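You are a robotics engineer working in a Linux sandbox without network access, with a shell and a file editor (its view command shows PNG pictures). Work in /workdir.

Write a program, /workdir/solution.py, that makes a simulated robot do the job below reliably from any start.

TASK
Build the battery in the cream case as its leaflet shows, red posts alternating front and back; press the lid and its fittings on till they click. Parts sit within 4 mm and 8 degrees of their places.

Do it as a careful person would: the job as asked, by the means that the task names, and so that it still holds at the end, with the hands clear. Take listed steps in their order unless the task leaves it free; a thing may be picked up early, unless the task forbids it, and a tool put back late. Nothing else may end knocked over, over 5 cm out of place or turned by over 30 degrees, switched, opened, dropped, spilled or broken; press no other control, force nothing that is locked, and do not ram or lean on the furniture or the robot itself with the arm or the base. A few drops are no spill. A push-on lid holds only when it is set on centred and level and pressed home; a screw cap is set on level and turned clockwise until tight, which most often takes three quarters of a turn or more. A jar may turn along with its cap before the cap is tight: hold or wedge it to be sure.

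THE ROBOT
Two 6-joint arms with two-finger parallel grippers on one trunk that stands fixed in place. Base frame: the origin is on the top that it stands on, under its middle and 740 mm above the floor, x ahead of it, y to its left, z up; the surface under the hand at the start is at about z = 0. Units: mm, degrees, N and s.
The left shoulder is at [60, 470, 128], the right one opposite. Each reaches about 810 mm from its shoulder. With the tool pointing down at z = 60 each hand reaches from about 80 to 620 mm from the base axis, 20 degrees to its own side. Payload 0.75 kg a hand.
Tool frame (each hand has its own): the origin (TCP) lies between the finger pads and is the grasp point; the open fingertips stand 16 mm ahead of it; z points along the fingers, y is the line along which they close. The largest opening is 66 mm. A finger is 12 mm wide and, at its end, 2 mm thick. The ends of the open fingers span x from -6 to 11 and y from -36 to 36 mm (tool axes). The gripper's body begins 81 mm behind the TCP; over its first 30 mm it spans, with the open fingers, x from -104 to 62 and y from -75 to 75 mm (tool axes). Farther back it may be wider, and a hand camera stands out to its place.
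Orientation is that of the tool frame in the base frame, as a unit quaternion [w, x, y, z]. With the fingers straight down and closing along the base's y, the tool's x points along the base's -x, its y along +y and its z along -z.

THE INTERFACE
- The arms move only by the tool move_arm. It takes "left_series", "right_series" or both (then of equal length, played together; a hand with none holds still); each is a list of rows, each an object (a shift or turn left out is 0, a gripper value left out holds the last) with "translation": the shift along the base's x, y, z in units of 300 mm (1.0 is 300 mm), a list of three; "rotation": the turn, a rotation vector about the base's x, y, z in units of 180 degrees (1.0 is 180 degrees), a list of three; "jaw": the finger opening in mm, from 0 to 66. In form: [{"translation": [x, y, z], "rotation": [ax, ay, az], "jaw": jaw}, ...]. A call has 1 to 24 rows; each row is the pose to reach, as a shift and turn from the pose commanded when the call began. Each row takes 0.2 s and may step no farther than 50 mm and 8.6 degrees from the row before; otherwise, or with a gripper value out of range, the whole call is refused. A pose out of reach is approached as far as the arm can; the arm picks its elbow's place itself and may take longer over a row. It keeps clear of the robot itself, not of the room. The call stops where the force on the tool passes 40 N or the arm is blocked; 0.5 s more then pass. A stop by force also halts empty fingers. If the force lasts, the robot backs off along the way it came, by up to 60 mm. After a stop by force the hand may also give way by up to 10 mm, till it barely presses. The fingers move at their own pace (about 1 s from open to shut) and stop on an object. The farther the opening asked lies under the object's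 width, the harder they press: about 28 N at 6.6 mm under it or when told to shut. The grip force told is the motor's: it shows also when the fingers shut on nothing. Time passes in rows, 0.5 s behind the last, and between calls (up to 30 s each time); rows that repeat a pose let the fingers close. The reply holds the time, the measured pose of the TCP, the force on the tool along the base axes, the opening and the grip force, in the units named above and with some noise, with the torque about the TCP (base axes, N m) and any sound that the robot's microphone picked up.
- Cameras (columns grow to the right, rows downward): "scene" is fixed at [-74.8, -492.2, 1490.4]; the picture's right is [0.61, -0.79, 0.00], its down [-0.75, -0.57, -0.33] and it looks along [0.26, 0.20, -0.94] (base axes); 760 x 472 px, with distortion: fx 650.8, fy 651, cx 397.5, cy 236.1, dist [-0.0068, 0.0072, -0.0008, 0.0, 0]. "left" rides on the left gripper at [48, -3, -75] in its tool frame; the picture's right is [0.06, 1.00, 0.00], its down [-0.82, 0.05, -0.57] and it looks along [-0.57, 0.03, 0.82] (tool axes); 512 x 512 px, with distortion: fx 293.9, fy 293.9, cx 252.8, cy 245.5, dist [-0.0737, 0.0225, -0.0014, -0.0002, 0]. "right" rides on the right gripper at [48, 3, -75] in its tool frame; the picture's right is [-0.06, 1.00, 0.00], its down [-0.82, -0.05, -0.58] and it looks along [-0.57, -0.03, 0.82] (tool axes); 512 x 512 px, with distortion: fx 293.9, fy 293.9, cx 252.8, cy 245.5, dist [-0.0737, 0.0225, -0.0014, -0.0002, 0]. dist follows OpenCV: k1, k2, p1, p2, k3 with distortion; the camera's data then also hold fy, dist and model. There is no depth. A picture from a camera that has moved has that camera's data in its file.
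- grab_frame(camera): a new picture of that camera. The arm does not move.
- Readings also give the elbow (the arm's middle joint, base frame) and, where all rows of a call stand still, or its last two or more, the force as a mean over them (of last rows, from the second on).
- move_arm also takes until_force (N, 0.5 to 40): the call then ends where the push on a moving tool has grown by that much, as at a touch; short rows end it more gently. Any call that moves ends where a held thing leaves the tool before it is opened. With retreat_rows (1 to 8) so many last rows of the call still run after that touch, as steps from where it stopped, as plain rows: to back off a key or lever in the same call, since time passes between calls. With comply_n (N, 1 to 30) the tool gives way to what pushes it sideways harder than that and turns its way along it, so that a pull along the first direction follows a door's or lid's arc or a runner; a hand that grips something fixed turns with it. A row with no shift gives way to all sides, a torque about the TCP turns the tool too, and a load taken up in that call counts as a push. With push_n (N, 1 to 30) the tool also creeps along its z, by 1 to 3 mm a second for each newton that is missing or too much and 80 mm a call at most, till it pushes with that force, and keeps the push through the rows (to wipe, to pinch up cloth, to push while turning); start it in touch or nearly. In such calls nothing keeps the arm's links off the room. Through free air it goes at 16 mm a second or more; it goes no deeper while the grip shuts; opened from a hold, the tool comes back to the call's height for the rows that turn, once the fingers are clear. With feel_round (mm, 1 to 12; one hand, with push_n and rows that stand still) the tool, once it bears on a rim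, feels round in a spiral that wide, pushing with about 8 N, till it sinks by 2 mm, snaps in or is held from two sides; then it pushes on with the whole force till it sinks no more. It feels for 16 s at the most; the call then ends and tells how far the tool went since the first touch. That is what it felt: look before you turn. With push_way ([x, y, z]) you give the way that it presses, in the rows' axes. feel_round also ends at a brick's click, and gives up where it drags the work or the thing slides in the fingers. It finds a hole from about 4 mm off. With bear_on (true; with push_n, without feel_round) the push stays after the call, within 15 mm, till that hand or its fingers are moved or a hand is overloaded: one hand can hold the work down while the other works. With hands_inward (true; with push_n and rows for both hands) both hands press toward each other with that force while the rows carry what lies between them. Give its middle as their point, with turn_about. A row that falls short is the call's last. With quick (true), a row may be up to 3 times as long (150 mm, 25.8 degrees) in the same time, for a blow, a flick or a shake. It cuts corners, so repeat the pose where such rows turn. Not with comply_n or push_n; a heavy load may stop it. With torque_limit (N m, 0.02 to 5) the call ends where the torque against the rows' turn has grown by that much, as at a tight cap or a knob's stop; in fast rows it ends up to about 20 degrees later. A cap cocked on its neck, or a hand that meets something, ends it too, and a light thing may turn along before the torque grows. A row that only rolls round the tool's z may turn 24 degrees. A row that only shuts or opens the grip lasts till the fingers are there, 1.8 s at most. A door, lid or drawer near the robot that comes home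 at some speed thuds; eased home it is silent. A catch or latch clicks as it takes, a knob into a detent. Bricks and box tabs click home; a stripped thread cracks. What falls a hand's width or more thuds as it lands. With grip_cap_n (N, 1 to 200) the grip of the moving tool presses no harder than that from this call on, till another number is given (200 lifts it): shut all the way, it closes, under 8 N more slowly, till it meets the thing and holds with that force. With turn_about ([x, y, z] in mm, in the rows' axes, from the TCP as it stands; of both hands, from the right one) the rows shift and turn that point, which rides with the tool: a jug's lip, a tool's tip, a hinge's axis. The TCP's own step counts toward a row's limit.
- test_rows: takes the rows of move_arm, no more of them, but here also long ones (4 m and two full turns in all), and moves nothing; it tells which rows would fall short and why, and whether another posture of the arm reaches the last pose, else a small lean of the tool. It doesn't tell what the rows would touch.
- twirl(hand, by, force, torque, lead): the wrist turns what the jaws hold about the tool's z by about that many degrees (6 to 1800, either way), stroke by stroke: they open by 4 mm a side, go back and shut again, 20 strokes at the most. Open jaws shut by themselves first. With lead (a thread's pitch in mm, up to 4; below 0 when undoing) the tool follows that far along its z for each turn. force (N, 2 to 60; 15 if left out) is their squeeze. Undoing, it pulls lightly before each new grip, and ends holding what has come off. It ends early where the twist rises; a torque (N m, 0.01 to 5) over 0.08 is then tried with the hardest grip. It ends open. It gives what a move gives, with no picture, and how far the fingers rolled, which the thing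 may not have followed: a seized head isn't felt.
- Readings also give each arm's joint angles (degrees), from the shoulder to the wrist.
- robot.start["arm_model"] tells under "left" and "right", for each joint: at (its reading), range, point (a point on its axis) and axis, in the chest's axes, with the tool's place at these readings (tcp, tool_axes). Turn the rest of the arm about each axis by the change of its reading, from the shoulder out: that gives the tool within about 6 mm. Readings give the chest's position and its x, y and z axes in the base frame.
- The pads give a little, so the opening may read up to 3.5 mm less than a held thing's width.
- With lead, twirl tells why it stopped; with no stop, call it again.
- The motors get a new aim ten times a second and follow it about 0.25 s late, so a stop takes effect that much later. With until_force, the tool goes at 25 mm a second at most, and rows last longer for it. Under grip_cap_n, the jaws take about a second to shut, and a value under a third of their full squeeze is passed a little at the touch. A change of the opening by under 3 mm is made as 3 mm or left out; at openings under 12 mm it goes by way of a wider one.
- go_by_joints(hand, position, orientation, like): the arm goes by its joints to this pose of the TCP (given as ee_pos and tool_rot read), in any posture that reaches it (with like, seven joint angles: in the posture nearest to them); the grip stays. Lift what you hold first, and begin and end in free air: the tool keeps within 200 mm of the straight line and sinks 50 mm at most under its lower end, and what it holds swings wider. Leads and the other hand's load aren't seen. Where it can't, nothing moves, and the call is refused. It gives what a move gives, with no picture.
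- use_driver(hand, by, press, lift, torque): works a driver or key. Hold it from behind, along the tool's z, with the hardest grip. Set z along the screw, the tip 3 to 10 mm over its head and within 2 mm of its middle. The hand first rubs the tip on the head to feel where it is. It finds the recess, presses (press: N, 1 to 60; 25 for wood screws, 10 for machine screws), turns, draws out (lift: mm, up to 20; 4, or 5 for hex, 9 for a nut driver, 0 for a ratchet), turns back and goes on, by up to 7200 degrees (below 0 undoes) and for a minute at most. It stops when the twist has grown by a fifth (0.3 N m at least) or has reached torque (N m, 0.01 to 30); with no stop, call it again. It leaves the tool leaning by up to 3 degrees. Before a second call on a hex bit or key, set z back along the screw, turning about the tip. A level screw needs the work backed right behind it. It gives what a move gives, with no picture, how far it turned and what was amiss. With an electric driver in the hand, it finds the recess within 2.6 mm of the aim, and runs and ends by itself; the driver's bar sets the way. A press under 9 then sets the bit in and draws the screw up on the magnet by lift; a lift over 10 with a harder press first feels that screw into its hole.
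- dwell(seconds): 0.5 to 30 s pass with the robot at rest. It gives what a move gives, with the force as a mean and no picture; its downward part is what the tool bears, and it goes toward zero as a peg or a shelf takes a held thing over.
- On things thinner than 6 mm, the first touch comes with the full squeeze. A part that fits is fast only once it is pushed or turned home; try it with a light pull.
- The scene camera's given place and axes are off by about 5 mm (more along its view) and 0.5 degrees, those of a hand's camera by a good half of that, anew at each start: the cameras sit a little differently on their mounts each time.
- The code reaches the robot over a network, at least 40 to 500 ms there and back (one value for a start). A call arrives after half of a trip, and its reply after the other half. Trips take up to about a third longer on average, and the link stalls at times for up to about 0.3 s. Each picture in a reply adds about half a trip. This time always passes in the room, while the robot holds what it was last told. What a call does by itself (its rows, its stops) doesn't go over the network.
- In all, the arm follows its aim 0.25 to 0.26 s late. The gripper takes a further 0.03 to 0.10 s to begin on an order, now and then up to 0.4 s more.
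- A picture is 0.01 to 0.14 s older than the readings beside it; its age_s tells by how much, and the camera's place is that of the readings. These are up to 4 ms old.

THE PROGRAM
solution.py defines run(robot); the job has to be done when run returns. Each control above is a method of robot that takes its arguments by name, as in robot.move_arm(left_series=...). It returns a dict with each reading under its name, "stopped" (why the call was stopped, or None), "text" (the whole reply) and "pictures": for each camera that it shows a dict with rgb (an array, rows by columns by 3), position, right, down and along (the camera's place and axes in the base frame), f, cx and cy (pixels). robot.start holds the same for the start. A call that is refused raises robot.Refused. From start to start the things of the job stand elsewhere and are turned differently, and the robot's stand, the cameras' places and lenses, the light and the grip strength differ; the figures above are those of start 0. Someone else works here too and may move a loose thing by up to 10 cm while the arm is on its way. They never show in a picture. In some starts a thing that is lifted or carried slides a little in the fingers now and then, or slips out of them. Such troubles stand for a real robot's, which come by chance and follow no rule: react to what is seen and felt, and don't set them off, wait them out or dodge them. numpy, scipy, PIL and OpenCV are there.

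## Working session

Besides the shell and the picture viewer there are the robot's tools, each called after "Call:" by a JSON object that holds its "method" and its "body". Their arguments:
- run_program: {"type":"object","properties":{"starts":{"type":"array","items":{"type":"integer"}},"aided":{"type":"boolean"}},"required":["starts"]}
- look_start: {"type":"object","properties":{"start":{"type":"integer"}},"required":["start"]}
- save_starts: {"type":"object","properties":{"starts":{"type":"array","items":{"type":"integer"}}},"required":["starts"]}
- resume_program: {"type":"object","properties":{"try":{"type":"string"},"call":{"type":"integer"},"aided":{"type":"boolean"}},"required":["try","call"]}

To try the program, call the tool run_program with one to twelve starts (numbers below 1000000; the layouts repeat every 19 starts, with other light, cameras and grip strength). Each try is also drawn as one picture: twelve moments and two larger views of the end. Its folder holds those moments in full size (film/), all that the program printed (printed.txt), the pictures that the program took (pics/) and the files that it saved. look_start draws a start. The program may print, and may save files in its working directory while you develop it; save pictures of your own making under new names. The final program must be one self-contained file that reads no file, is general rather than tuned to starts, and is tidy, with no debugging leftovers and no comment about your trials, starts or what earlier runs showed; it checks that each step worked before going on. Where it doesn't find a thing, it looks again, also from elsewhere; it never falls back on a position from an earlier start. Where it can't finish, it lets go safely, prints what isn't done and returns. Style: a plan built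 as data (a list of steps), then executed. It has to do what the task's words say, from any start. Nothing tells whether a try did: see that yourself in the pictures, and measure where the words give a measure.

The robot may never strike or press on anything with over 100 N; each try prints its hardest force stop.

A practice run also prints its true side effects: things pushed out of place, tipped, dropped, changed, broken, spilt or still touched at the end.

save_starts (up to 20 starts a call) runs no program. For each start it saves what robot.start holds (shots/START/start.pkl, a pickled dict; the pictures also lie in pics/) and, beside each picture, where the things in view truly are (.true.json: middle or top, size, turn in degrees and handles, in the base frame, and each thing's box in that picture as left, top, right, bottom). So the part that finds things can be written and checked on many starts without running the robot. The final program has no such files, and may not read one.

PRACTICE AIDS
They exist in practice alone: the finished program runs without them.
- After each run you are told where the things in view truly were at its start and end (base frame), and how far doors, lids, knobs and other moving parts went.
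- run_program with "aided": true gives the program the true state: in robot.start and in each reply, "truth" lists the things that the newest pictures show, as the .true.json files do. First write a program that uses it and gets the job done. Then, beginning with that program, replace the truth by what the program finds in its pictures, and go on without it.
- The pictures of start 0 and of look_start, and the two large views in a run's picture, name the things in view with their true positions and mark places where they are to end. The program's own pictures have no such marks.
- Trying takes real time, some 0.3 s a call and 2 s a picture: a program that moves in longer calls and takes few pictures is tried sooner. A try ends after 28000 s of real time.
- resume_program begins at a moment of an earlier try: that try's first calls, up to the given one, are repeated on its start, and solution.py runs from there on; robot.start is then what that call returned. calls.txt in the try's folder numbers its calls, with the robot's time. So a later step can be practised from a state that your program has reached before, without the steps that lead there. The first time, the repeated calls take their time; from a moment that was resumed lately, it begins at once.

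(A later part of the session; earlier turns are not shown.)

```bash
cd /workdir/dev; python3 m4.py 043 2>&1 | cut -c1-170
```

```text
== 043_start62 228 cpu {'snap': 5, 'thud': [755]} relays 8 push 0 sunk 19 lowered 19
    473  599 TROUBLE link from cell 3 to 4 the link is not where it was
    686  844 TROUBLE lid the lid slipped out of the fingers
    756  924 TROUBLE charge eye the eye slipped out of the fingers
    771  938 TROUBLE charge eye the eye has fallen over
    886 1098 TROUBLE vent strip at the + end the strip slipped out of the fingers
    921 1132 TROUBLE vent strip at the + end the strip slipped out of the fingers
   1023 1251 TROUBLE red cap the red cap slipped out of the fingers
   1050 1274 TROUBLE red cap no red cap can be gripped where it lies
   1130 1352 TROUBLE red cap no red cap can be gripped where it lies
   1241 1507 TROUBLE red cap the red cap has fallen over
   1241 1507 TROUBLE red cap no red cap can be gripped where it lies
   1241 1507 TROUBLE GAVE UP red cap no red cap can be gripped where it lies
   1255 1523 TROUBLE black cap the black cap slipped out of the fingers
   1280 1561 TROUBLE black cap the black cap has fallen over
== 043_start64 449 cpu {'snap': 3, 'thud': [837, 943, 1310, 2139]} relays 12 push 0 sunk 62 lowered 37
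    178  296 TROUBLE pack in cell 3 the pack slipped out of the fingers
    345  562 TROUBLE pack in cell 4 the pack slipped out of the fingers
    414  666 TROUBLE pack in cell 6 the pack slipped out of the fingers
    478  760 TROUBLE pack in cell 6 the pack slipped out of the fingers
    771 1212 TROUBLE lid the lid slipped out of the fingers
    838 1306 TROUBLE charge eye the eye slipped out of the fingers
    944 1492 TROUBLE vent strip at the + end the strip slipped out of the fingers
    969 1551 TROUBLE vent strip at the + end the strip slipped out of the fingers
    983 1572 TROUBLE vent strip at the + end no strip can be gripped where it lies
   1063 1694 TROUBLE vent strip at the + end no strip can be gripped where it lies
   1133 1809 TROUBLE vent strip at the + end no strip can be gripped where it lies
   1133 1809 TROUBLE GAVE UP vent strip at the + end no strip can be gripped where it lies
   1133 1809 TROUBLE vent strip at the - end no strip is to be found
   1216 1944 TROUBLE vent strip at the - end no strip can be gripped where it lies
   1296 2063 TROUBLE vent strip at the - end no strip can be gripped where it lies
   1296 2063 TROUBLE GAVE UP vent strip at the - end no strip can be gripped where it lies
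   1311 2108 TROUBLE red cap the red cap slipped out of the fingers
   1334 2150 TROUBLE red cap the red cap has fallen over
   1337 2169 TROUBLE red cap the red cap has fallen over
   1411 2297 TROUBLE black cap the black cap slipped out of the fingers
   1540 2514 TROUBLE black cap the black cap does not go in
   1656 2683 TROUBLE black cap the black cap does not go in
   1665 2696 TROUBLE black cap the black cap is not where it was
   1678 2729 TROUBLE black cap the black cap has fallen over
   1678 2729 TROUBLE black cap no black cap can be gripped where it lies
   1754 2857 TROUBLE black cap the black cap is not where it was
   1946 3172 TROUBLE black cap the black cap does not go in
   2051 3342 TROUBLE black cap the black cap does not go in
   2147 3480 TROUBLE black cap the black cap does not sit home
   2147 3480 TROUBLE GAVE UP black cap the black cap does not sit home
   stop 177 in row 6 (right hand): the held thing left the tool; the commanded  [135, -36, 211] [78, 22, 0, 63, 4, 103, 7]
   stop 344 in row 6 (right hand): the held thing left the tool; the commanded  [162, -1, 190] [77, 23, 0, 65, 2, 89, 132]
   stop 413 in row 6 (left hand): the held thing left the tool; the commanded p [450, 180, 186] [37, 25, 0, 64, -1, 90, -25]
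   stop 477 in row 5 (right hand): the held thing left the tool; the commanded  [154, 10, 152] [77, 33, 0, 56, 5, 98, 12]
== 043_start66 348 cpu {'thud': [706, 2789], 'snap': 3} relays 9 push 0 sunk 188 lowered 18
    463  747 TROUBLE link from cell 1 to 2 the link cannot be seated as it is held
    601  960 TROUBLE link from cell 4 to 5 the link is not where it was
    707 1128 TROUBLE lid the lid slipped out of the fingers
    770 1222 TROUBLE charge eye the eye is not where it was
    886 1441 TROUBLE vent strip at the + end the strip slipped out of the fingers
    921 1494 TROUBLE vent strip at the + end the strip slipped out of the fingers
    979 1592 TROUBLE vent strip at the - end no strip can be gripped where it lies
   1059 1695 TROUBLE vent strip at the - end no strip can be gripped where it lies
   1138 1814 TROUBLE vent strip at the - end no strip can be gripped where it lies
   1138 1814 TROUBLE GAVE UP vent strip at the - end no strip can be gripped where it lies
   1152 1855 TROUBLE red cap the red cap slipped out of the fingers
   1273 2056 TROUBLE red cap the red cap is not where it was
   1385 2244 TROUBLE red cap the red cap does not go in
   1484 2407 TROUBLE red cap the red cap does not go in
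   1586 2576 TROUBLE red cap the red cap does not go in
   1699 2785 TROUBLE red cap the red cap does not go in
   1807 2967 TROUBLE red cap the red cap does not go in
   1905 3127 TROUBLE red cap the red cap does not go in
   2009 3290 TROUBLE red cap the red cap does not go in
   2111 3452 TROUBLE red cap the red cap does not go in
   2111 3452 TROUBLE GAVE UP red cap the red cap does not go in
   2135 3488 TROUBLE black cap the black cap slipped out of the fingers
   2235 3656 TROUBLE black cap the black cap does not go in
   2329 3815 TROUBLE black cap the black cap does not go in
   2425 3980 TROUBLE black cap the black cap does not go in
   2518 4138 TROUBLE black cap the black cap does not go in
   2618 4311 TROUBLE black cap the black cap does not go in
   2718 4481 TROUBLE black cap the black cap does not go in
   2795 4608 TROUBLE black cap the black cap does not sit home
   2799 4618 TROUBLE black cap the black cap is not where it was
   2971 4905 TROUBLE black cap the black cap has fallen over
   2971 4905 TROUBLE GAVE UP black cap the black cap has fallen over
== 043_start67 235 cpu {'snap': 5, 'thud': [792, 909, 949, 1111, 1303]} relays 17 push 0 sunk 20 lowered 19
    175  275 TROUBLE pack in cell 3 the pack slipped out of the fingers
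    427  608 TROUBLE pack in cell 6 the pack slipped out of the fingers
    725 1002 TROUBLE lid the lid slipped out of the fingers
    793 1085 TROUBLE charge eye the eye slipped out of the fingers
    805 1102 TROUBLE charge eye the eye has fallen over
    910 1262 TROUBLE vent strip at the + end the strip slipped out of the fingers
    950 1316 TROUBLE vent strip at the + end the strip slipped out of the fingers
   1112 1542 TROUBLE red cap the red cap slipped out of the fingers
   1124 1554 TROUBLE red cap no red cap can be gripped where it lies
   1211 1648 TROUBLE red cap no red cap can be gripped where it lies
   1291 1736 TROUBLE red cap no red cap can be gripped where it lies
   1291 1736 TROUBLE GAVE UP red cap no red cap can be gripped where it lies
   1304 1760 TROUBLE black cap the black cap slipped out of the fingers
   1349 1839 TROUBLE black cap the black cap has fallen over
   1352 1854 TROUBLE black cap the black cap has fallen over
   1355 1864 TROUBLE black cap the black cap has fallen over
   1358 1880 TROUBLE black cap the black cap has fallen over
   1361 1890 TROUBLE black cap the black cap has fallen over
   1364 1905 TROUBLE black cap the black cap has fallen over
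   stop 174 in row 6 (right hand): the held thing left the tool; the commanded  [162, -49, 193] [75, 13, 0, 80, 4, 85, -18]
   stop 426 in row 6 (left hand): the held thing left the tool; the commanded p [419, 250, 199] [30, 12, 0, 80, 3, 87, -36]
== 043_start69 217 cpu {'thud': [778, 846, 1597, 1762], 'snap': 5} relays 10 push 0 sunk 24 lowered 21
    205  273 TROUBLE pack in cell 3 the pack slipped out of the fingers
    333  424 TROUBLE pack in cell 2 the pack slipped out of the fingers
    779  934 TROUBLE lid the lid slipped out of the fingers
    847 1006 TROUBLE charge eye the eye slipped out of the fingers
    965 1151 TROUBLE vent strip at the + end the strip slipped out of the fingers
   1000 1183 TROUBLE vent strip at the + end the strip slipped out of the fingers
   1019 1202 TROUBLE vent strip at the + end the strip has fallen over
   1157 1378 TROUBLE red cap the red cap slipped out of the fingers
   1257 1491 TROUBLE red cap the red cap does not sit home
   1309 1544 TROUBLE red cap the red cap does not sit home
   1318 1552 TROUBLE red cap something is in the way of the fingers
   1328 1562 TROUBLE red cap something is in the way of the fingers
   1338 1570 TROUBLE red cap something is in the way of the fingers
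   1342 1574 TROUBLE red cap the red cap is not where it was
   1504 1731 TROUBLE red cap no red cap is to be found
   1666 1892 TROUBLE red cap no red cap can be gripped where it lies
   1748 1969 TROUBLE red cap no red cap can be gripped where it lies
   1748 1969 TROUBLE GAVE UP red cap no red cap can be gripped where it lies
   1763 1999 TROUBLE black cap the black cap slipped out of the fingers
   stop 204 in row 6 (right hand): the held thing left the tool; the commanded  [144, -5, 170] [78, 30, 0, 59, 5, 99, -162]
   stop 332 in row 6 (left hand): the held thing left the tool; the commanded p [460, 104, 193] [46, 23, 0, 68, -9, 69, 28]
   stop 1304 in row 2 (right hand): the force on the tool passed its limit at 40 [230, -13, 162] [69, 26, 0, 66, 2, 87, -113]
== 043_start71 415 cpu {'thud': [1071, 1164], 'snap': 5} relays 11 push 0 sunk 37 lowered 20
    183  283 TROUBLE pack in cell 3 the pack slipped out of the fingers
    587  841 TROUBLE pack in cell 6 no pack is to be found
    804 1120 TROUBLE link from cell 5 to 6 the link slipped out of the fingers
    839 1162 TROUBLE link from cell 5 to 6 the link slipped out of the fingers
    896 1235 TROUBLE link from cell 2 to 3 the link slipped out of the fingers
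   1072 1453 TROUBLE lid the lid slipped out of the fingers
   1165 1556 TROUBLE charge eye the eye slipped out of the fingers
   1186 1579 TROUBLE charge eye the eye has fallen over
   1279 1714 TROUBLE vent strip at the + end the strip slipped out of the fingers
   1438 1928 TROUBLE red cap the red cap slipped out of the fingers
   1544 2078 TROUBLE red cap the red cap does not go in
   1618 2172 TROUBLE red cap the red cap does not sit home
   1632 2185 TROUBLE red cap the red cap is not where it was
   1797 2347 TROUBLE red cap no red cap is to be found
   2048 2599 TROUBLE red cap no red cap is to be found
   2288 2842 TROUBLE red cap no red cap is to be found
   2288 2842 TROUBLE GAVE UP red cap no red cap is to be found
   2306 2867 TROUBLE black cap the black cap slipped out of the fingers
   stop 182 in row 21 (right hand): the held thing left the tool; the commanded [227, -69, 237] [68, 21, 0, 59, -1, 107, 117]
   stop 803 in row 8 (right hand): the held thing left the tool; the commanded  [369, -288, 167] [29, 1, 0, 100, 3, 79, 121]
   stop 838 in row 5 (right hand): the held thing left the tool; the commanded  [450, -395, 85] [9, 13, 0, 101, 3, 67, 148]
   stop 895 in row 6 (right hand): the held thing left the tool; the commanded  [443, -246, 119] [29, 12, 0, 96, 3, 62, -1]
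== 043_start76 461 cpu {'thud': [656, 995, 1024, 1403, 1973, 1991], 'snap': 2} relays 12 push 0 sunk 76 lowered 15
    196  247 TROUBLE pack in cell 5 the pack slipped out of the fingers
    657  800 TROUBLE lid the lid slipped out of the fingers
    725  875 TROUBLE charge eye the eye slipped out of the fingers
    759  917 TROUBLE charge eye the eye has fallen over
    763  931 TROUBLE charge eye the eye is not where it was
    790  957 TROUBLE charge eye the eye has fallen over
    796  974 TROUBLE charge eye the eye is not where it was
    820 1011 TROUBLE charge eye the eye is not where it was
    851 1042 TROUBLE charge eye the eye has fallen over
    855 1060 TROUBLE charge eye the eye is not where it was
    876 1080 TROUBLE charge eye the eye is not where it was
    996 1244 TROUBLE vent strip at the + end the strip slipped out of the fingers
   1025 1281 TROUBLE vent strip at the + end the strip slipped out of the fingers
   1053 1303 TROUBLE vent strip at the + end no strip can be gripped where it lies
   1138 1398 TROUBLE vent strip at the + end no strip can be gripped where it lies
   1224 1489 TROUBLE vent strip at the + end no strip can be gripped where it lies
   1224 1489 TROUBLE GAVE UP vent strip at the + end no strip can be gripped where it lies
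   1224 1489 TROUBLE vent strip at the - end no strip is to be found
   1304 1580 TROUBLE vent strip at the - end no strip can be gripped where it lies
   1390 1670 TROUBLE vent strip at the - end no strip can be gripped where it lies
   1390 1670 TROUBLE GAVE UP vent strip at the - end no strip can be gripped where it lies
   1404 1710 TROUBLE red cap the red cap slipped out of the fingers
   1509 1826 TROUBLE red cap the red cap does not go in
   1597 1925 TROUBLE red cap the red cap does not go in
   1694 2036 TROUBLE red cap the red cap does not go in
   1716 2060 TROUBLE red cap the red cap is not where it was
   1740 2084 TROUBLE red cap the red cap is not where it was
   1767 2109 TROUBLE red cap the red cap is not where it was
   1872 2230 TROUBLE red cap the red cap does not go in
   1972 2350 TROUBLE red cap the red cap does not go in
   1974 2355 TROUBLE red cap the red cap slipped out of the fingers
   1974 2355 TROUBLE GAVE UP red cap the red cap slipped out of the fingers
   1992 2374 TROUBLE black cap the black cap slipped out of the fingers
   1999 2380 TROUBLE black cap no black cap can be gripped where it lies
   2085 2457 TROUBLE black cap no black cap can be gripped where it lies
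   2175 2540 TROUBLE black cap no black cap can be gripped where it lies
   2175 2540 TROUBLE GAVE UP black cap no black cap can be gripped where it lies
   stop 195 in row 5 (left hand): the held thing left the tool; the commanded p [197, 137, 148] [69, 2, 0, 102, -3, 76, -21]
   stop 1973 in row 13 (right hand): the held thing left the tool; the commanded [421, -376, 194] [17, 2, 0, 94, -5, 82, -24]
== 043_start77 326 cpu {'thud': [689, 1495], 'snap': 4} relays 10 push 0 sunk 28 lowered 19
    503  682 TROUBLE link from cell 5 to 6 the link is not where it was
    690  915 TROUBLE lid the lid slipped out of the fingers
    763  993 TROUBLE charge eye the eye slipped out of the fingers
    784 1016 TROUBLE charge eye the eye has fallen over
    882 1173 TROUBLE vent strip at the + end the strip slipped out of the fingers
    912 1230 TROUBLE vent strip at the + end the strip slipped out of the fingers
   1030 1400 TROUBLE vent strip at the + end the strip does not sit home
   1321 1793 TROUBLE vent strip at the - end no strip is to be found
   1405 1880 TROUBLE vent strip at the - end the strip has fallen over
   1405 1880 TROUBLE vent strip at the - end no strip can be gripped where it lies
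   1479 1959 TROUBLE vent strip at the - end the strip has fallen over
   1479 1959 TROUBLE vent strip at the - end no strip can be gripped where it lies
   1479 1959 TROUBLE GAVE UP vent strip at the - end no strip can be gripped where it lies
   1496 1982 TROUBLE red cap the red cap slipped out of the fingers
   1506 1992 TROUBLE red cap no red cap can be gripped where it lies
   1586 2087 TROUBLE red cap no red cap can be gripped where it lies
   1656 2180 TROUBLE red cap no red cap can be gripped where it lies
   1656 2180 TROUBLE GAVE UP red cap no red cap can be gripped where it lies
   1670 2217 TROUBLE black cap the black cap slipped out of the fingers
   1691 2253 TROUBLE black cap the black cap has fallen over
   1739 2314 TROUBLE black cap the black cap does not sit home
== 043_start78 621 cpu {'thud': [819, 1015]} relays 6 push 0 sunk 19 lowered 15
    174  289 TROUBLE pack in cell 1 the pack slipped out of the fingers
    212  363 TROUBLE pack in cell 1 something is in the way of the pack
    332  536 TROUBLE pack in cell 3 the case is not where it was
    825 1280 TROUBLE pillar on cell 1 the pillar does not sit home
   1021 1584 TROUBLE pillar on cell 6 no pillar is to be found
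   1279 1953 TROUBLE pillar on cell 6 no pillar is to be found
   1513 2323 TROUBLE pillar on cell 6 no pillar is to be found
   1513 2323 TROUBLE GAVE UP pillar on cell 6 no pillar is to be found
   1513 2323 TROUBLE lid no lid can be gripped where it lies
   1595 2442 TROUBLE lid no lid can be gripped where it lies
   1673 2531 TROUBLE lid no lid can be gripped where it lies
   1673 2531 TROUBLE GAVE UP lid no lid can be gripped where it lies
   stop 166 in row 5 (right hand): the held thing left the tool; the commanded  [330, -135, 236] [40, 16, 0, 71, 24, 97, 84]
   stop 212 in row 5 (left hand): the force on the tool passed its limit at 40  [153, -16, 158] [79, 18, 0, 80, -1, 68, -16]
== 043_start87 541 cpu {'snap': 3, 'thud': [766, 1413, 2095]} relays 15 push 0 sunk 172 lowered 16
    442  561 TROUBLE link from cell 1 to 2 the link is not where it was
    701  842 TROUBLE lid the lid slipped out of the fingers
    767  915 TROUBLE charge eye the eye slipped out of the fingers
    794  964 TROUBLE charge eye the eye is not where it was
    809 1006 TROUBLE charge eye the eye is not where it was
    981 1188 TROUBLE charge eye no eye can be gripped where it lies
   1062 1286 TROUBLE charge eye no eye can be gripped where it lies
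   1148 1420 TROUBLE charge eye the eye is not where it was
   1166 1469 TROUBLE charge eye the eye is not where it was
   1182 1519 TROUBLE charge eye the eye is not where it was
   1207 1577 TROUBLE charge eye the fingers shut to 21 mm on the eye
   1221 1618 TROUBLE charge eye the eye is not where it was
   1221 1618 TROUBLE GAVE UP charge eye the eye is not where it was
   1234 1634 TROUBLE vent strip at the + end the strip slipped out of the fingers
   1276 1690 TROUBLE vent strip at the + end the strip slipped out of the fingers
   1414 1865 TROUBLE red cap the red cap slipped out of the fingers
   1420 1870 TROUBLE red cap no red cap can be gripped where it lies
   1583 2041 TROUBLE red cap the red cap does not go in
   1671 2142 TROUBLE red cap the red cap does not go in
   1762 2248 TROUBLE red cap the red cap does not go in
   1852 2352 TROUBLE red cap the red cap does not go in
   1871 2374 TROUBLE red cap the red cap is not where it was
   1898 2401 TROUBLE red cap the red cap is not where it was
   1988 2512 TROUBLE red cap the red cap does not go in
   2074 2611 TROUBLE red cap the red cap does not go in
   2074 2611 TROUBLE GAVE UP red cap the red cap does not go in
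   2096 2637 TROUBLE black cap the black cap slipped out of the fingers
   2199 2751 TROUBLE black cap the black cap does not go in
   2301 2866 TROUBLE black cap the black cap does not go in
   2405 2987 TROUBLE black cap the black cap does not go in
   2509 3107 TROUBLE black cap the black cap does not go in
   2518 3120 TROUBLE black cap the black cap has fallen over
   2518 3120 TROUBLE black cap no black cap can be gripped where it lies
   2691 3297 TROUBLE black cap the black cap does not go in
   2797 3420 TROUBLE black cap the black cap does not go in
   2907 3548 TROUBLE black cap the black cap does not go in
   2907 3548 TROUBLE GAVE UP black cap the black cap does not go in
```

```bash
cd /workdir/dev; cat parts/p7*
```

```text
# ---------------------------------------------------------------- picking and seating

HOME = {'left': pose(pointing(-20), (300, 400, 300)), 'right': pose(pointing(15), (330, -400, 270))}
CLEAR_HEIGHT = 165


class Slipped(Trouble):
    """The held part has left the fingers."""


class Plan:
    """A grip for a part: by which arm, the tool's pose in the part's frame, and what speaks against it.
    A fallen pack is taken by another hold at first, and turns between the pads from that."""

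    def __init__(self, arm, grip, hold, cost):
        self.arm, self.grip, self.hold, self.first, self.cost = arm, grip, hold, hold, cost

    @property
    def rights(self):
        return self.first is not self.hold

    def arcs(self, T):
        """The joint angles by which the pack that lies at T is tipped up on its foot, and those that swing it upright."""
        first, last = self.first @ pose(p=PADS), self.hold @ pose(p=PADS)
        tools = [tipped(T, np.interp(share, (0, 1), (tilt_of(T), 20)), -2 * share) @ between(first, last, share) @ pose(p=-PADS)
                 for share in np.linspace(0, 1, 15)[1:]]
        return [self.arm.model.joints(tool) for tool in tools], self.arm.straight(tools[-1], tipped(T) @ self.hold, 9)


class Hands:
    """Moves parts about without touching anything else."""

    def __init__(self, bench):
        self.bench = bench
        self.held = self.plan = self.origin = self.in_hand = None
        self.held_score = 0.

    def load_of(self, arm):
        return (self.held.kind, self.in_hand) if self.held and self.plan.arm is arm else ()

    def moving_points(self, width, kind=None, in_hand=None):
        points = hand_points(width)
        if kind is not None:
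            load = apply(in_hand, KINDS[kind].points)
            points = np.vstack([points, np.c_[load, np.full(len(load), 4)]])
        return points

    def least_room(self, arm, path, points, obstacles):
        return min(min(room(points, arm.model.tool(q), obstacles).min(), arm.elbow_room(q)) for q in path)

    def is_free(self, arm, path, points, obstacles):
        return self.least_room(arm, path, points, obstacles) > 0

    def travel_height(self, kind=None, in_hand=None):
        return CLEAR_HEIGHT + (16 if kind is None else max(np.linalg.norm(in_hand[:3, 3]) - 25 * (kind == 'pack'), 16))

    def raised(self, arm, T, height):
        """The pose lifted to a height and, where that is out of reach or near a wall, shifted into the arm's easy range."""
        up = shifted(T, z=max(height - T[2, 3], 0))
        outward = (up[:3, 3] - SHOULDER[arm.hand]) * (1, 1, 0)
        radius = np.linalg.norm(outward)
        for far in range(0, 210, 15):
            for turn in (180, 0, 50, -50, 130, -130, 90, -90)[:1 + 7 * bool(far)]:
                goal = shifted(up, *rz(np.radians(turn)) @ outward * far / radius)
                if np.hypot(*(goal[:3, 3] - SHOULDER[arm.hand])[:2]) > 205:
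                    q = arm.model.joints(goal)
                    if q[2] > np.radians(57) and arm.elbow_room(q) > 8 and room(OPEN_HAND, goal, self.bench.fixtures).min() > 6:
                        return goal
        return up

    def travel(self, arm, T, jaw=None):
        """Goes through free air to T: directly, by a higher way or by way of the arm's home."""
        other = self.bench.other(arm)
        if apart(other.tool, HOME[other.hand])[0] > 40:
            self.park(other)
        load = self.load_of(arm)
        points, obstacles = self.moving_points(max(arm.width, jaw or 0), *load), self.bench.obstacles(self.held)
        goal, home = arm.model.joints(T), arm.model.joints(HOME[arm.hand])
        high = [arm.model.joints(self.raised(arm, A, max(arm.tool[2, 3], T[2, 3]) + 50)) for A in (arm.tool, T)]
        middle = [np.r_[(arm.q[0] + goal[0]) / 2, home[1:5], q[5]] for q in (arm.q, goal)]
        by_home, best = [np.r_[home[:5], q[5]] for q in (arm.q, goal)], None
        for stops in ([], high, middle, [high[0], *middle, high[1]], by_home, [high[0], *by_home, high[1]]):
            stops = [arm.q, *stops, goal]
            path = [q for a, b in zip(stops, stops[1:]) for q in arm.split(a, b)]
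            least = self.least_room(arm, path, points, obstacles)
            if best is None or least > best[0]:
                best = least, path
            if least > min(5, self.least_room(arm, [arm.q, goal], points, obstacles) - 1):
                break
        arrived = best[0] > -4 and arm.follow(best[1], jaw)
        if load:
            self.check_held()
        if not arrived:
            note('  travel', best[0], arm.reply['text'][-300:])
            raise Trouble('no free way for the %s arm' % arm.hand)

    def rise(self, arm, straight=35):
        """Lifts the hand, and what it holds, straight up and then out of the way. An outstretched arm with a load
        turns its shoulder before its elbow, since their friction together would be taken for a push."""
        load = self.load_of(arm)
        height = self.travel_height(*load)
        clear = min(arm.tool[2, 3] + straight, height)
        for _ in range(5):
            if arm.tool[2, 3] < height - 15:
                gap = max(clear - arm.tool[2, 3], 0)
                up = shifted(arm.tool, z=gap) if load and from_trunk(shifted(arm.tool, z=gap)) > 24 else backed(arm.tool, gap)
                lift, away = arm.straight(arm.tool, up, 15), arm.straight(up, self.raised(arm, up, height))
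                if lift[-1][2] < np.radians(36 + 17 * arm.load):
                    away = [np.r_[away[-1][0], away[-1][1] - .01, lift[-1][2], away[-1][3:]], away[-1]]
                arm.follow(lift + away)
            if load:
                self.check_held()
        if arm.tool[2, 3] < height - 30:
            raise Trouble('the %s hand is stuck' % arm.hand)
        if arm.adrift:
            before = arm.tool #dev
            arm.anchor(forward(arm.hand, arm.aim))
            note('  anchor jump', tw(inv(before) @ arm.tool), arm.reply['time'])

    def park(self, arm):
        self.rise(arm)
        points = self.moving_points(arm.width)
        goal = arm.model.joints(HOME[arm.hand])
        path = arm.split(arm.q, goal)
        if not self.is_free(arm, path, points, self.bench.obstacles()):
            path = arm.split(arm.q, np.r_[goal[:5], arm.q[5]])
            path += arm.split(path[-1], goal)
        arm.follow(path)

    def stance(self, arm, T, width, obstacles):
        """What speaks against having the tool at T: a strained posture or little room."""
        cost = strain(arm, T)
        if np.isfinite(cost):
            points = hand_points(width)
            left = room(points, T, obstacles)
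            cost += np.inf if min(left.min(), from_trunk(T)) < 0 else (1 - left[points[:, 2] < -5].min() / 12).clip(0) ** 2 * 2
            cost += max(17 - from_trunk(T), 0) / 5
        return cost + strain(arm, shifted(T, z=35)) / 3 if np.isfinite(cost) else cost

    def way_in(self, arm, T, height, gap=35):
        up = backed(T, gap)
        top = self.raised(arm, up, height)
        return top, arm.straight(top, up, 25), arm.straight(up, T, 12)

    def grips(self, arm, part, grips, rest=UPRIGHT):
        """All grips that this arm could take of a part where it lies so as to set it down resting thus, the best first."""
        obstacles, plans = self.bench.obstacles(part), []
        for grip in grips:
            for hold, cost in (item for item in grip.holds if min(tilt_of(rest @ item[0]), tilt_of(part.T @ item[0])) > 125):
                cost += self.stance(arm, part.T @ hold, grip.opening + 2, obstacles)
                cost += sum(np.allclose(hold, tried) for tried in part.tried) / 2
                if np.isfinite(cost):
                    plans.append(Plan(arm, grip, hold, cost + .1 * abs(arm.model.joints(part.T @ hold)[5] - arm.q[5])))
        return sorted(plans, key=lambda plan: plan.cost)

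    def can_go(self, arm, T, width, kind, in_hand, obstacles, gap=35):
        """Whether the way down to T and back is free, with and without the part."""
        top, upper, lower = self.way_in(arm, T, self.travel_height(kind, in_hand), gap)
        return (np.isfinite(strain(arm, top))
                and self.is_free(arm, lower, hand_points(width), obstacles)
                and self.is_free(arm, [arm.model.joints(top)] + upper, self.moving_points(width, kind, in_hand), obstacles)
                and (from_trunk(T) > 28 or arm.allows(arm.split(arm.q, upper[0]) + upper + lower)))

    def seatings(self, arm, part, in_hand, width, step):
        """The turns in which a held part could go to its seat, the best first. With a pack, the fingertips dip into its cell."""
        base, dip, found = self.bench.base(step), 14 if part.kind == 'pack' else 1.2, []
        obstacles = [(shape, shifted(T, z=-dip * (shape is base.shape)), span) for shape, T, span in self.bench.obstacles(part)]
        for turn in KINDS[part.kind].turns:
            seat = step.seat @ place(yaw=turn)
            T = base.T @ seat @ inv(in_hand)
            cost = self.stance(arm, T, min(width + 7, 62), obstacles) + strain(arm, shifted(T, z=step.depth + 10)) / 3
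            if np.isfinite(cost):
                under_camera = apply(inv(base.T) @ T, (65, 0, 0))
                found.append((cost + max(abs(under_camera[0]) - 70, 0) / 25 + max(abs(under_camera[1]) - 40, 0) / 50, seat))
        return sorted(found, key=lambda item: item[0])

    def plan_for_seat(self, part, step):
        """The best grip by which the right arm can both lift the part and seat it."""
        arm, options = self.bench.right, []
        for plan in self.grips(arm, part, KINDS[part.kind].grips)[:12]:
            for cost, seat in self.seatings(arm, part, inv(plan.hold), plan.grip.width, step)[:1]:
                options.append((plan.cost + cost, plan, seat))
        for _, plan, seat in sorted(options, key=lambda item: item[0]):
            if self.can_go(arm, part.T @ plan.hold, plan.grip.opening, part.kind, inv(plan.hold), self.bench.obstacles(part)):
                return plan
        return None

    def see_held(self, arm, view, mm=.7, degrees=.8, margin=.06):
        """Finds the held part between the fingers anew; it may have slid or turned there. A new pose has to
        fit the picture better than the known one by the margin. A small part's turn is judged only where no
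        margin is needed, before a plain background; elsewhere a round part is taken to slide only up or down."""
        self.check_held()
        shape, guess, plumb = self.held.shape, arm.tool @ self.in_hand, KINDS[self.held.kind].round and margin
        pads = inv(self.in_hand) @ pose(ry(np.arctan2(-arm.tool[2, 0], -arm.tool[2, 2])), PADS)
        others, turns = self.bench.neighbours(guess, [view], self.held), arm.load or not margin
        known = refine([view], shape, guess, spread(.03, .03), others, widths=(1,))
        fit = refine([view], shape, guess, carried(spread((.15 if plumb else mm, mm, mm), degrees if turns else .2), pads), others)
        good = max(.5, self.held_score - .12)
        for pitch in (0, -14, 14, -28, 28) if self.held.kind == 'pack' else (0,):
            if fit.score < good:
                start = guess @ pads @ pose(ry(np.radians(pitch))) @ inv(pads)
                doubt = carried(spread((.15 if plumb else 4, 1, 5), (2, 7, 2) if turns else .2), pads)
                wider = locate([view], shape, start, doubt, others, good + .05)
                fit = wider if wider.score > fit.score + .08 else fit
        if fit.score > max(.3, known.score + margin):
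            note('  held %.2f -> %.2f' % (known.score, fit.score), tw(inv(arm.tool) @ fit.T @ inv(self.in_hand)))
            self.in_hand, self.held_score = inv(arm.tool) @ fit.T, fit.score
        self.held.T = arm.tool @ self.in_hand
        return fit

    def landings(self, arm, part, in_hand, width, rest):
        """Poses on bare mat, within the reach of this arm and the right one, in which the part could be set down."""
        kind, obstacles = KINDS[part.kind], self.bench.obstacles(part)
        radius = np.hypot(*apply(rest, kind.points)[:, :2].T).max()
        ring = np.array([(r * np.cos(a), r * np.sin(a), 8, 14) for r in np.linspace(0, radius, 5) for a in np.arange(0, 6.2, .3)])
        spots = self.bench.spots[(self.bench.spots[:, 2] > radius + 5) & (self.bench.spots[:, 1] < self.bench.tape), :2]
        awkward = np.max([abs(np.hypot(*(spots - SHOULDER[hand][:2]).T) - 350) for hand in (arm.hand, 'right')], 0)
        awkward += .15 * np.hypot(*(spots - part.T[:2, 3]).T)
        chosen, found, parts = [], [], [other.solid for other in self.bench.known(part)]
        for spot in spots[np.argsort(awkward)]:
            if len(chosen) < 24 and all(np.hypot(*(spot - other)) > 30 for other in chosen) and room(ring, place(*spot), parts).min() > 0:
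                chosen.append(spot)
                poses = [place(*spot, 0, yaw) @ rest for yaw in range(0, 360, 30)]
                costs = [self.stance(arm, T @ inv(in_hand), width, obstacles) for T in poses]
                found += [(costs[i], poses[i]) for i in np.argsort(costs)[:1 if kind.round and rest is UPRIGHT else 12]]
        return sorted((item for item in found if np.isfinite(item[0])), key=lambda item: item[0])

    def rightings(self, arm, part):
        """The ways to take a fallen pack by its straps from above and tip it upright."""
        lies, obstacles, found = part.T, self.bench.obstacles(part), []
        part.T = upright = tipped(lies)
        plans, part.T = self.grips(arm, part, KINDS['pack'].grips), lies
        for plan in plans:
            turns = [(upright @ plan.hold)[:3, :3] @ ry(np.radians(lean)) for lean in range(-40, 41, 10)]
            tools = [pose(R, apply(lies, (0, 0, 85)) - R @ PADS) for R in turns]
            costs = [self.stance(arm, T, 68, obstacles) + (180 - tilt_of(T)) ** 2 / 400 + max(112 - tilt_of(inv(lies) @ T), 0) ** 2 / 50
                     if tilt_of(inv(lies) @ T) > 88 else np.inf for T in tools]
            T = tools[np.argmin(costs)]
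            plan.first, plan.cost = inv(lies) @ T, plan.cost + min(costs)
            if (np.isfinite(plan.cost) and self.can_go(arm, T, 66, None, None, obstacles)
                    and all(self.is_free(arm, arc[1:], hand_points(60), obstacles) for arc in plan.arcs(lies))):
                found.append(plan)
        return found

    def takings(self, part, rest=UPRIGHT):
        """All ways in which either arm could take a part, the best first."""
        kind = KINDS[part.kind]
        plans = [plan for arm in (self.bench.right, self.bench.left)
                 for plan in (self.rightings(arm, part) if part.on_face else self.grips(arm, part, kind.grips + kind.spare_grips, rest))]
        return sorted(plans, key=lambda plan: plan.cost)

    def plan_relay(self, part, step, away_from=None, rest=UPRIGHT):
        """A grip by either arm and a landing where the right arm can take the part, and for a step to its seat."""
        kind, origin, obstacles = KINDS[part.kind], part.T, self.bench.obstacles(part)
        grips, go_on = (kind.grips, self.plan_for_seat) if rest is UPRIGHT else (kind.spare_grips, self.plan_relay)
        for plan in self.takings(part, rest)[:30]:
            def free(T):
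                return self.can_go(plan.arm, T @ plan.hold, plan.grip.opening, part.kind, inv(plan.hold), obstacles)
            options = []
            if free(tipped(origin) if plan.rights else origin):
                for cost, part.T in self.landings(plan.arm, part, inv(plan.hold), plan.grip.opening + 2, rest)[:60]:
                    cost += 0 if away_from is None else 1e3 / np.linalg.norm(part.middle - away_from.middle)
                    options += [(cost + after.cost, part.T) for after in self.grips(self.bench.right, part, grips)[:1]]
            for _, part.T in sorted(options, key=lambda item: item[0])[:8]:
                if free(part.T) and (step is None or go_on(part, step)):
                    landing, part.T = part.T, origin
                    return functools.partial(self.relay, part, plan, landing)
            part.T = origin
        return None

    def plan_turning(self, part, step):
        """A relay of a small fallen part to a place and a rest from which it can be stood up."""
        kind, origin = KINDS[part.kind], part.T
        for turn in kind.turns if kind.small and tilt_of(origin) > 45 else ():
            part.T = origin @ place(yaw=turn)
            relay = self.plan_relay(part, step, rest=kind.falls[0])
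            if relay:
                return relay
        part.T = origin
        return None

    def slides(self, part):
        """The rows of poses by which a fallen pack could slide freely to a bare place, the shortest first."""
        origin, others, body = part.T, self.bench.obstacles(part)[1:], np.c_[KINDS['pack'].points, np.full(len(KINDS['pack'].points), 4)]
        flat = place(yaw=yaw_of(tipped(origin))) @ lying(ry, -90 * np.sign(origin[2, 0]), 13.5, 52)
        middle, least = part.middle, room(body, origin, others).clip(None, 0) - 1
        moves = itertools.product((0, 35, 65, 100, 140, 185), range(0, 360, 30), (0, -35, 35, -70, 70))
        for far, way, turn in sorted((move for move in moves if move[0] or not move[1]), key=lambda move: move[0] + abs(move[2]))[1:]:
            goal = place(*(middle + rz(np.radians(way)) @ (far, 0, 0))[:2], 0, turn) @ flat
            poses = [between(origin, goal, share) for share in np.linspace(0, 1, (far + abs(turn)) // 10 + 1)[1:]]
            swept = np.vstack([apply(T, body[:, :3]) for T in (poses[::-3] if middle[2] < 16 else poses[-1:])])
            swept = swept[part.shape.distance(apply(inv(origin), swept)) > 12]
            if all((room(body, T, others) > least).all() for T in poses[::-1]) and self.bench.is_bare(swept):
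                yield poses

    def plan_tow(self, part, step):
        """A grip at its posts by which a fallen pack is slid to where it can be stood up, or at least nearer."""
        origin, others, options = part.T, self.bench.obstacles(part), []
        plans = [plan for arm in (self.bench.right, self.bench.left) for plan in self.grips(arm, part, TOWING * bool(part.on_face), origin)[:10]
                 if self.can_go(arm, origin @ plan.hold, plan.grip.opening, None, None, others)]
        for poses in self.slides(part) if plans else ():
            part.T = poses[-1]
            gain = np.subtract(*(np.linalg.norm(apply(T, (0, 0, 52)) - SHOULDER['right']) for T in (origin, part.T)))
            after, part.T = [plan.cost for plan in self.takings(part)] + [50 - gain / 10] * bool(gain > 60), origin
            costs = [plan.cost + self.stance(plan.arm, poses[-1] @ plan.hold, plan.grip.opening, others) for plan in plans if after]
            for cost, plan in sorted(zip(costs, plans), key=lambda item: item[0])[:3]:
                path, width = [plan.arm.model.joints(T @ plan.hold) for T in poses], plan.grip.opening
                if (np.isfinite(cost) and self.is_free(plan.arm, path, hand_points(width), others)
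                        and self.can_go(plan.arm, poses[-1] @ plan.hold, width, None, None, others)):
                    options.append((cost + after[0] + len(poses) / 4, plan, poses))
                    break
            if sum(option[0] < 25 for option in options) == 6:
                break
        return functools.partial(self.tow, part, *min(options, key=lambda item: item[0])[1:]) if options else None

    def strokes(self, part, way, far):
        """The pairs of poses between which the shut fingers could slide a part that far, the best first. A link is
        drawn by a corner of the fingertips in its leading hole; other parts are pushed from behind."""
        arm, hand, others, found = self.bench.right, hand_points(0), self.bench.obstacles(part), []
        x, y, _ = part.middle + way * ((apply(part.T, KINDS[part.kind].points) - part.middle) @ way).min() - 9 * way
        hole = apply(part.T, (np.copysign(14, part.T[:3, 0] @ (way + (.1, 0, 0))), 0, 8))
        for yaw, lean, roll in itertools.product(range(0, 360, 15), (-35, -22, 0, 22, 35), range(-30, 31, 15)):
            R = pointing(yaw_of(part.T) + yaw, lean) @ rx(np.radians(roll))
            if part.kind == 'link':
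                A = pose(R, hole - R @ (TIPS - (3 * np.sign(R[2, 0]), 0, 0)))
            else:
                A = pose(R, (x, y, 3 + abs(R[2, :2]) @ (5.75, 2)) - R @ TIPS)
                while room(hand, A, [part.solid]).min() < 2:
                    A = shifted(A, *-3 * way)
            B, cost = shifted(A, *way * (far + 5)), self.stance(arm, A, 0, others) + 9 * (part.kind == 'link' and not lean)
            if np.isfinite(cost):
                found.append((cost + self.stance(arm, B, 0, others) + (abs(lean) + abs(roll)) / 30, A, B))
        return [(A, B) for cost, A, B in sorted(found, key=lambda item: item[0]) if np.isfinite(cost)]

    def plan_push(self, part, step):
        """A stroke of the shut fingers that slides a part out of a corner without setting it rolling."""
        arm, origin, others, options = self.bench.right, part.T, self.bench.obstacles(part), []
        body = np.c_[KINDS[step.kind].points, np.full(len(KINDS[step.kind].points), 1.5)]
        axes = origin[:3, 2 * (KINDS[part.kind].round and tilt_of(origin) > 45):3].T
        for way in (side * np.r_[axis[:2], 0] / np.hypot(*axis[:2]) for axis in axes if abs(axis[2]) < .6 for side in (-1, 1)):
            for far in (30, 45, 60):
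                part.T = shifted(origin, *way * far)
                after, part.T = self.takings(part), origin
                if after and all(room(body, shifted(origin, *way * mm + (0, 0, 5)), others).min() > 0 for mm in range(12, far + 8, 5)):
                    options.append((after[0].cost + far / 30, way, far))
        for _, way, far in sorted(options, key=lambda item: item[0]):
            for A, B in self.strokes(part, way, far)[:10]:
                if self.is_free(arm, arm.straight(A, B, 10), hand_points(0), others) and all(self.can_go(arm, T, 0, None, None, others) for T in (A, B)):
                    return functools.partial(self.push, part, A, B)
        return None

    def plan_clearing(self, part, step):
        """A relay of the loose neighbour that keeps the fingers from this part."""
        for other in sorted(self.bench.loose(), key=lambda other: np.inf if other.lost else np.linalg.norm(other.middle - part.middle))[1:5]:
            if other is not self.bench.case and not other.lost:
                other.lost = True
                helps = any(planner(part, step) for planner in (self.plan_for_seat, self.plan_relay, self.plan_tow, self.plan_push))
                other.lost = False
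                relay = helps and self.plan_relay(other, None, part)
                if relay:
                    return relay
        return None

    def reach(self, part, plan):
        """Brings the open fingers down round a part, looking on the way where it is."""
        arm, views, seen = plan.arm, [], False
        part.tried.append(plan.hold)
        top, upper, lower = self.way_in(arm, part.T @ plan.first, self.travel_height())
        self.travel(arm, top, plan.grip.opening)
        if not arm.allows(upper + lower):
            part.tried += [plan.hold] * 9
            raise Trouble('the %s arm cannot get down to the %s' % (arm.hand, part.kind))
        for gap, pace in ((39.5, 30), (1.5, 12)):
            views.append(arm.look())
            seen = self.bench.confirm(part, views, 2 if seen else 5)
            T = part.T @ shifted(plan.first, z=5 * part.on_face)
            if gap < 20:
                arm.settle(backed(T, 20), PADS, 1.6, 3)
            if not arm.line(backed(T, gap), pace) or (arm.tool[2, 3] > T[2, 3] + gap + 6 and arm.reply[arm.hand + '_wrist_force'][2] > 12):
                raise Trouble('something is in the way of the fingers')
        arm.settle(part.T @ plan.first, PADS)
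        self.bench.confirm(part, views[1:] * bool(part.on_face) + [arm.look()], 1.5)

    def pick(self, part, plan):
        arm, grip = plan.arm, plan.grip
        self.reach(part, plan)
        self.in_hand = inv(arm.tool) @ part.T
        width = arm.jaws(0, 11 if plan.rights else 200)
        if not .82 * grip.width - 1.5 < width < grip.width + 2.5:
            arm.jaws(grip.opening)
            self.bench.lose(part)
            raise Trouble('the fingers shut to %.0f mm on the %s' % (width, part.kind))
        self.held, self.plan, self.origin = part, plan, part.T
        for arc in plan.arcs(part.T) if plan.rights else ():
            arm.follow(arc, free=False)
            self.in_hand = inv(plan.hold)
            self.check_held()
            arm.look(2) #dev
            arm.jaws(0)
        self.in_hand[1, 3], self.held_score, arm.load = inv(plan.hold)[1, 3], 0., KINDS[part.kind].load
        self.rise(arm)
        self.see_held(arm, arm.look(2), 1.2, (2, 2 if arm.load else .8, 2), 0)

    def check_held(self):
        part, arm = self.held, self.plan.arm
        if 'left the tool' in arm.reply['text']:
            arm.send([arm.aim] * 6, 0)
        if arm.width < .6 * self.plan.grip.width:
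            part.T, part.lost, self.held, arm.load = arm.tool @ self.in_hand, True, None, 0.
            raise Slipped('the %s slipped out of the fingers' % part.kind)

    def release(self, arm, width):
        self.held.T = arm.tool @ self.in_hand
        self.held, arm.load = None, 0.
        arm.jaws(width)
        self.rise(arm)

    def free_landing(self, wanted):
        """The wanted landing or, where the hand has no room there as the part is now held, another; at the worst,
        one where the part is let go as it hangs."""
        arm, part, kind, width = self.plan.arm, self.held, KINDS[self.held.kind], self.plan.grip.opening
        hanging = pose(pointing() @ self.in_hand[:3, :3])
        rests = kind.falls[0] if wanted and tilt_of(wanted[0]) > 45 else UPRIGHT, shifted(hanging, z=-apply(hanging, kind.points)[:, 2].min())
        others = (T for rest in rests for _, T in self.landings(arm, part, shifted(self.in_hand, z=3), width + 2, rest)[:20])
        for landing in itertools.chain(wanted, others):
            T = shifted(landing @ inv(self.in_hand), z=5)
            if np.isfinite(strain(arm, T)) and self.can_go(arm, T, width, part.kind, self.in_hand, self.bench.obstacles(part)):
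                note('  landing', not wanted or landing is not wanted[0], tw(landing))
                return landing
        raise Trouble('there is no room to set the %s down' % part.kind)

    def set_down(self, *wanted):
        arm, part, landing = self.plan.arm, self.held, self.free_landing(wanted)
        for _ in range(3):
            self.travel(arm, self.way_in(arm, landing @ inv(self.in_hand), self.travel_height(part.kind, self.in_hand))[0])
            self.see_held(arm, arm.look(2))
            before, landing = landing, self.free_landing([landing])
            if landing is before:
                break
        if not all(arm.line(backed(landing @ inv(self.in_hand), gap), 25) for gap in (35, 15)):
            raise Trouble('something is in the way of the %s' % part.kind)
        self.see_held(arm, arm.look(2))
        arm.line(shifted(landing @ inv(self.in_hand), z=-1.5), 6, free=False)
        self.release(arm, self.plan.grip.opening)
        self.bench.ground()
        self.bench.confirm(part, [arm.look()], 3)

    def relay(self, part, plan, landing):
        note('  relay', part.kind, tw(part.T), plan.arm.hand, plan.grip.width, round(tilt_of(plan.hold)), tw(landing))
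        self.pick(part, plan)
        self.set_down(landing)

    def tow(self, part, plan, poses):
        arm = plan.arm
        note('  tow', tw(part.T), arm.hand, plan.grip.width, round(tilt_of(plan.hold)), round(tilt_of(part.T @ plan.hold)), tw(poses[-1]))
        self.reach(part, plan)
        arm.jaws(0)
        arm.follow([arm.model.joints(T @ plan.hold) for T in poses], free=False)
        arm.look() #dev
        part.T = arm.tool @ inv(plan.hold)
        arm.jaws(plan.grip.opening)
        self.rise(arm)
        self.bench.confirm(part, [arm.look()], 9)

    def push(self, part, A, B):
        arm = self.bench.right
        note('  push', part.kind, tw(part.T), A[:3, 3], B[:3, 3], tilt_of(A))
        self.travel(arm, self.way_in(arm, A, self.travel_height())[0], 40)
        before = part.T
        self.bench.confirm(part, [arm.look()], 3)
        A, B = (shifted(T, *(part.T - before)[:2, 3]) for T in (A, B))
        arm.jaws(0)
        for T in (backed(A, 35), shifted(A, z=6)):
            if not arm.line(T, 15):
                raise Trouble('something is in the way of the fingers')
            arm.settle(T, TIPS)
        arm.sink(TIPS, 6)
        arm.look() #dev
        arm.line(B, 6, free=False)
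        arm.look() #dev
        self.rise(arm)
        arm.jaws(40)
        part.T = shifted(part.T, *.85 * (B - A)[:2, 3])
        self.bench.confirm(part, [arm.look()], 9)

    def put_back(self):
        """Sets the held part down where it stood or, if that was no firm stand, on a bare spot."""
        self.rise(self.plan.arm)
        self.set_down(*[self.origin] * bool(tilt_of(self.origin) < 3))
```

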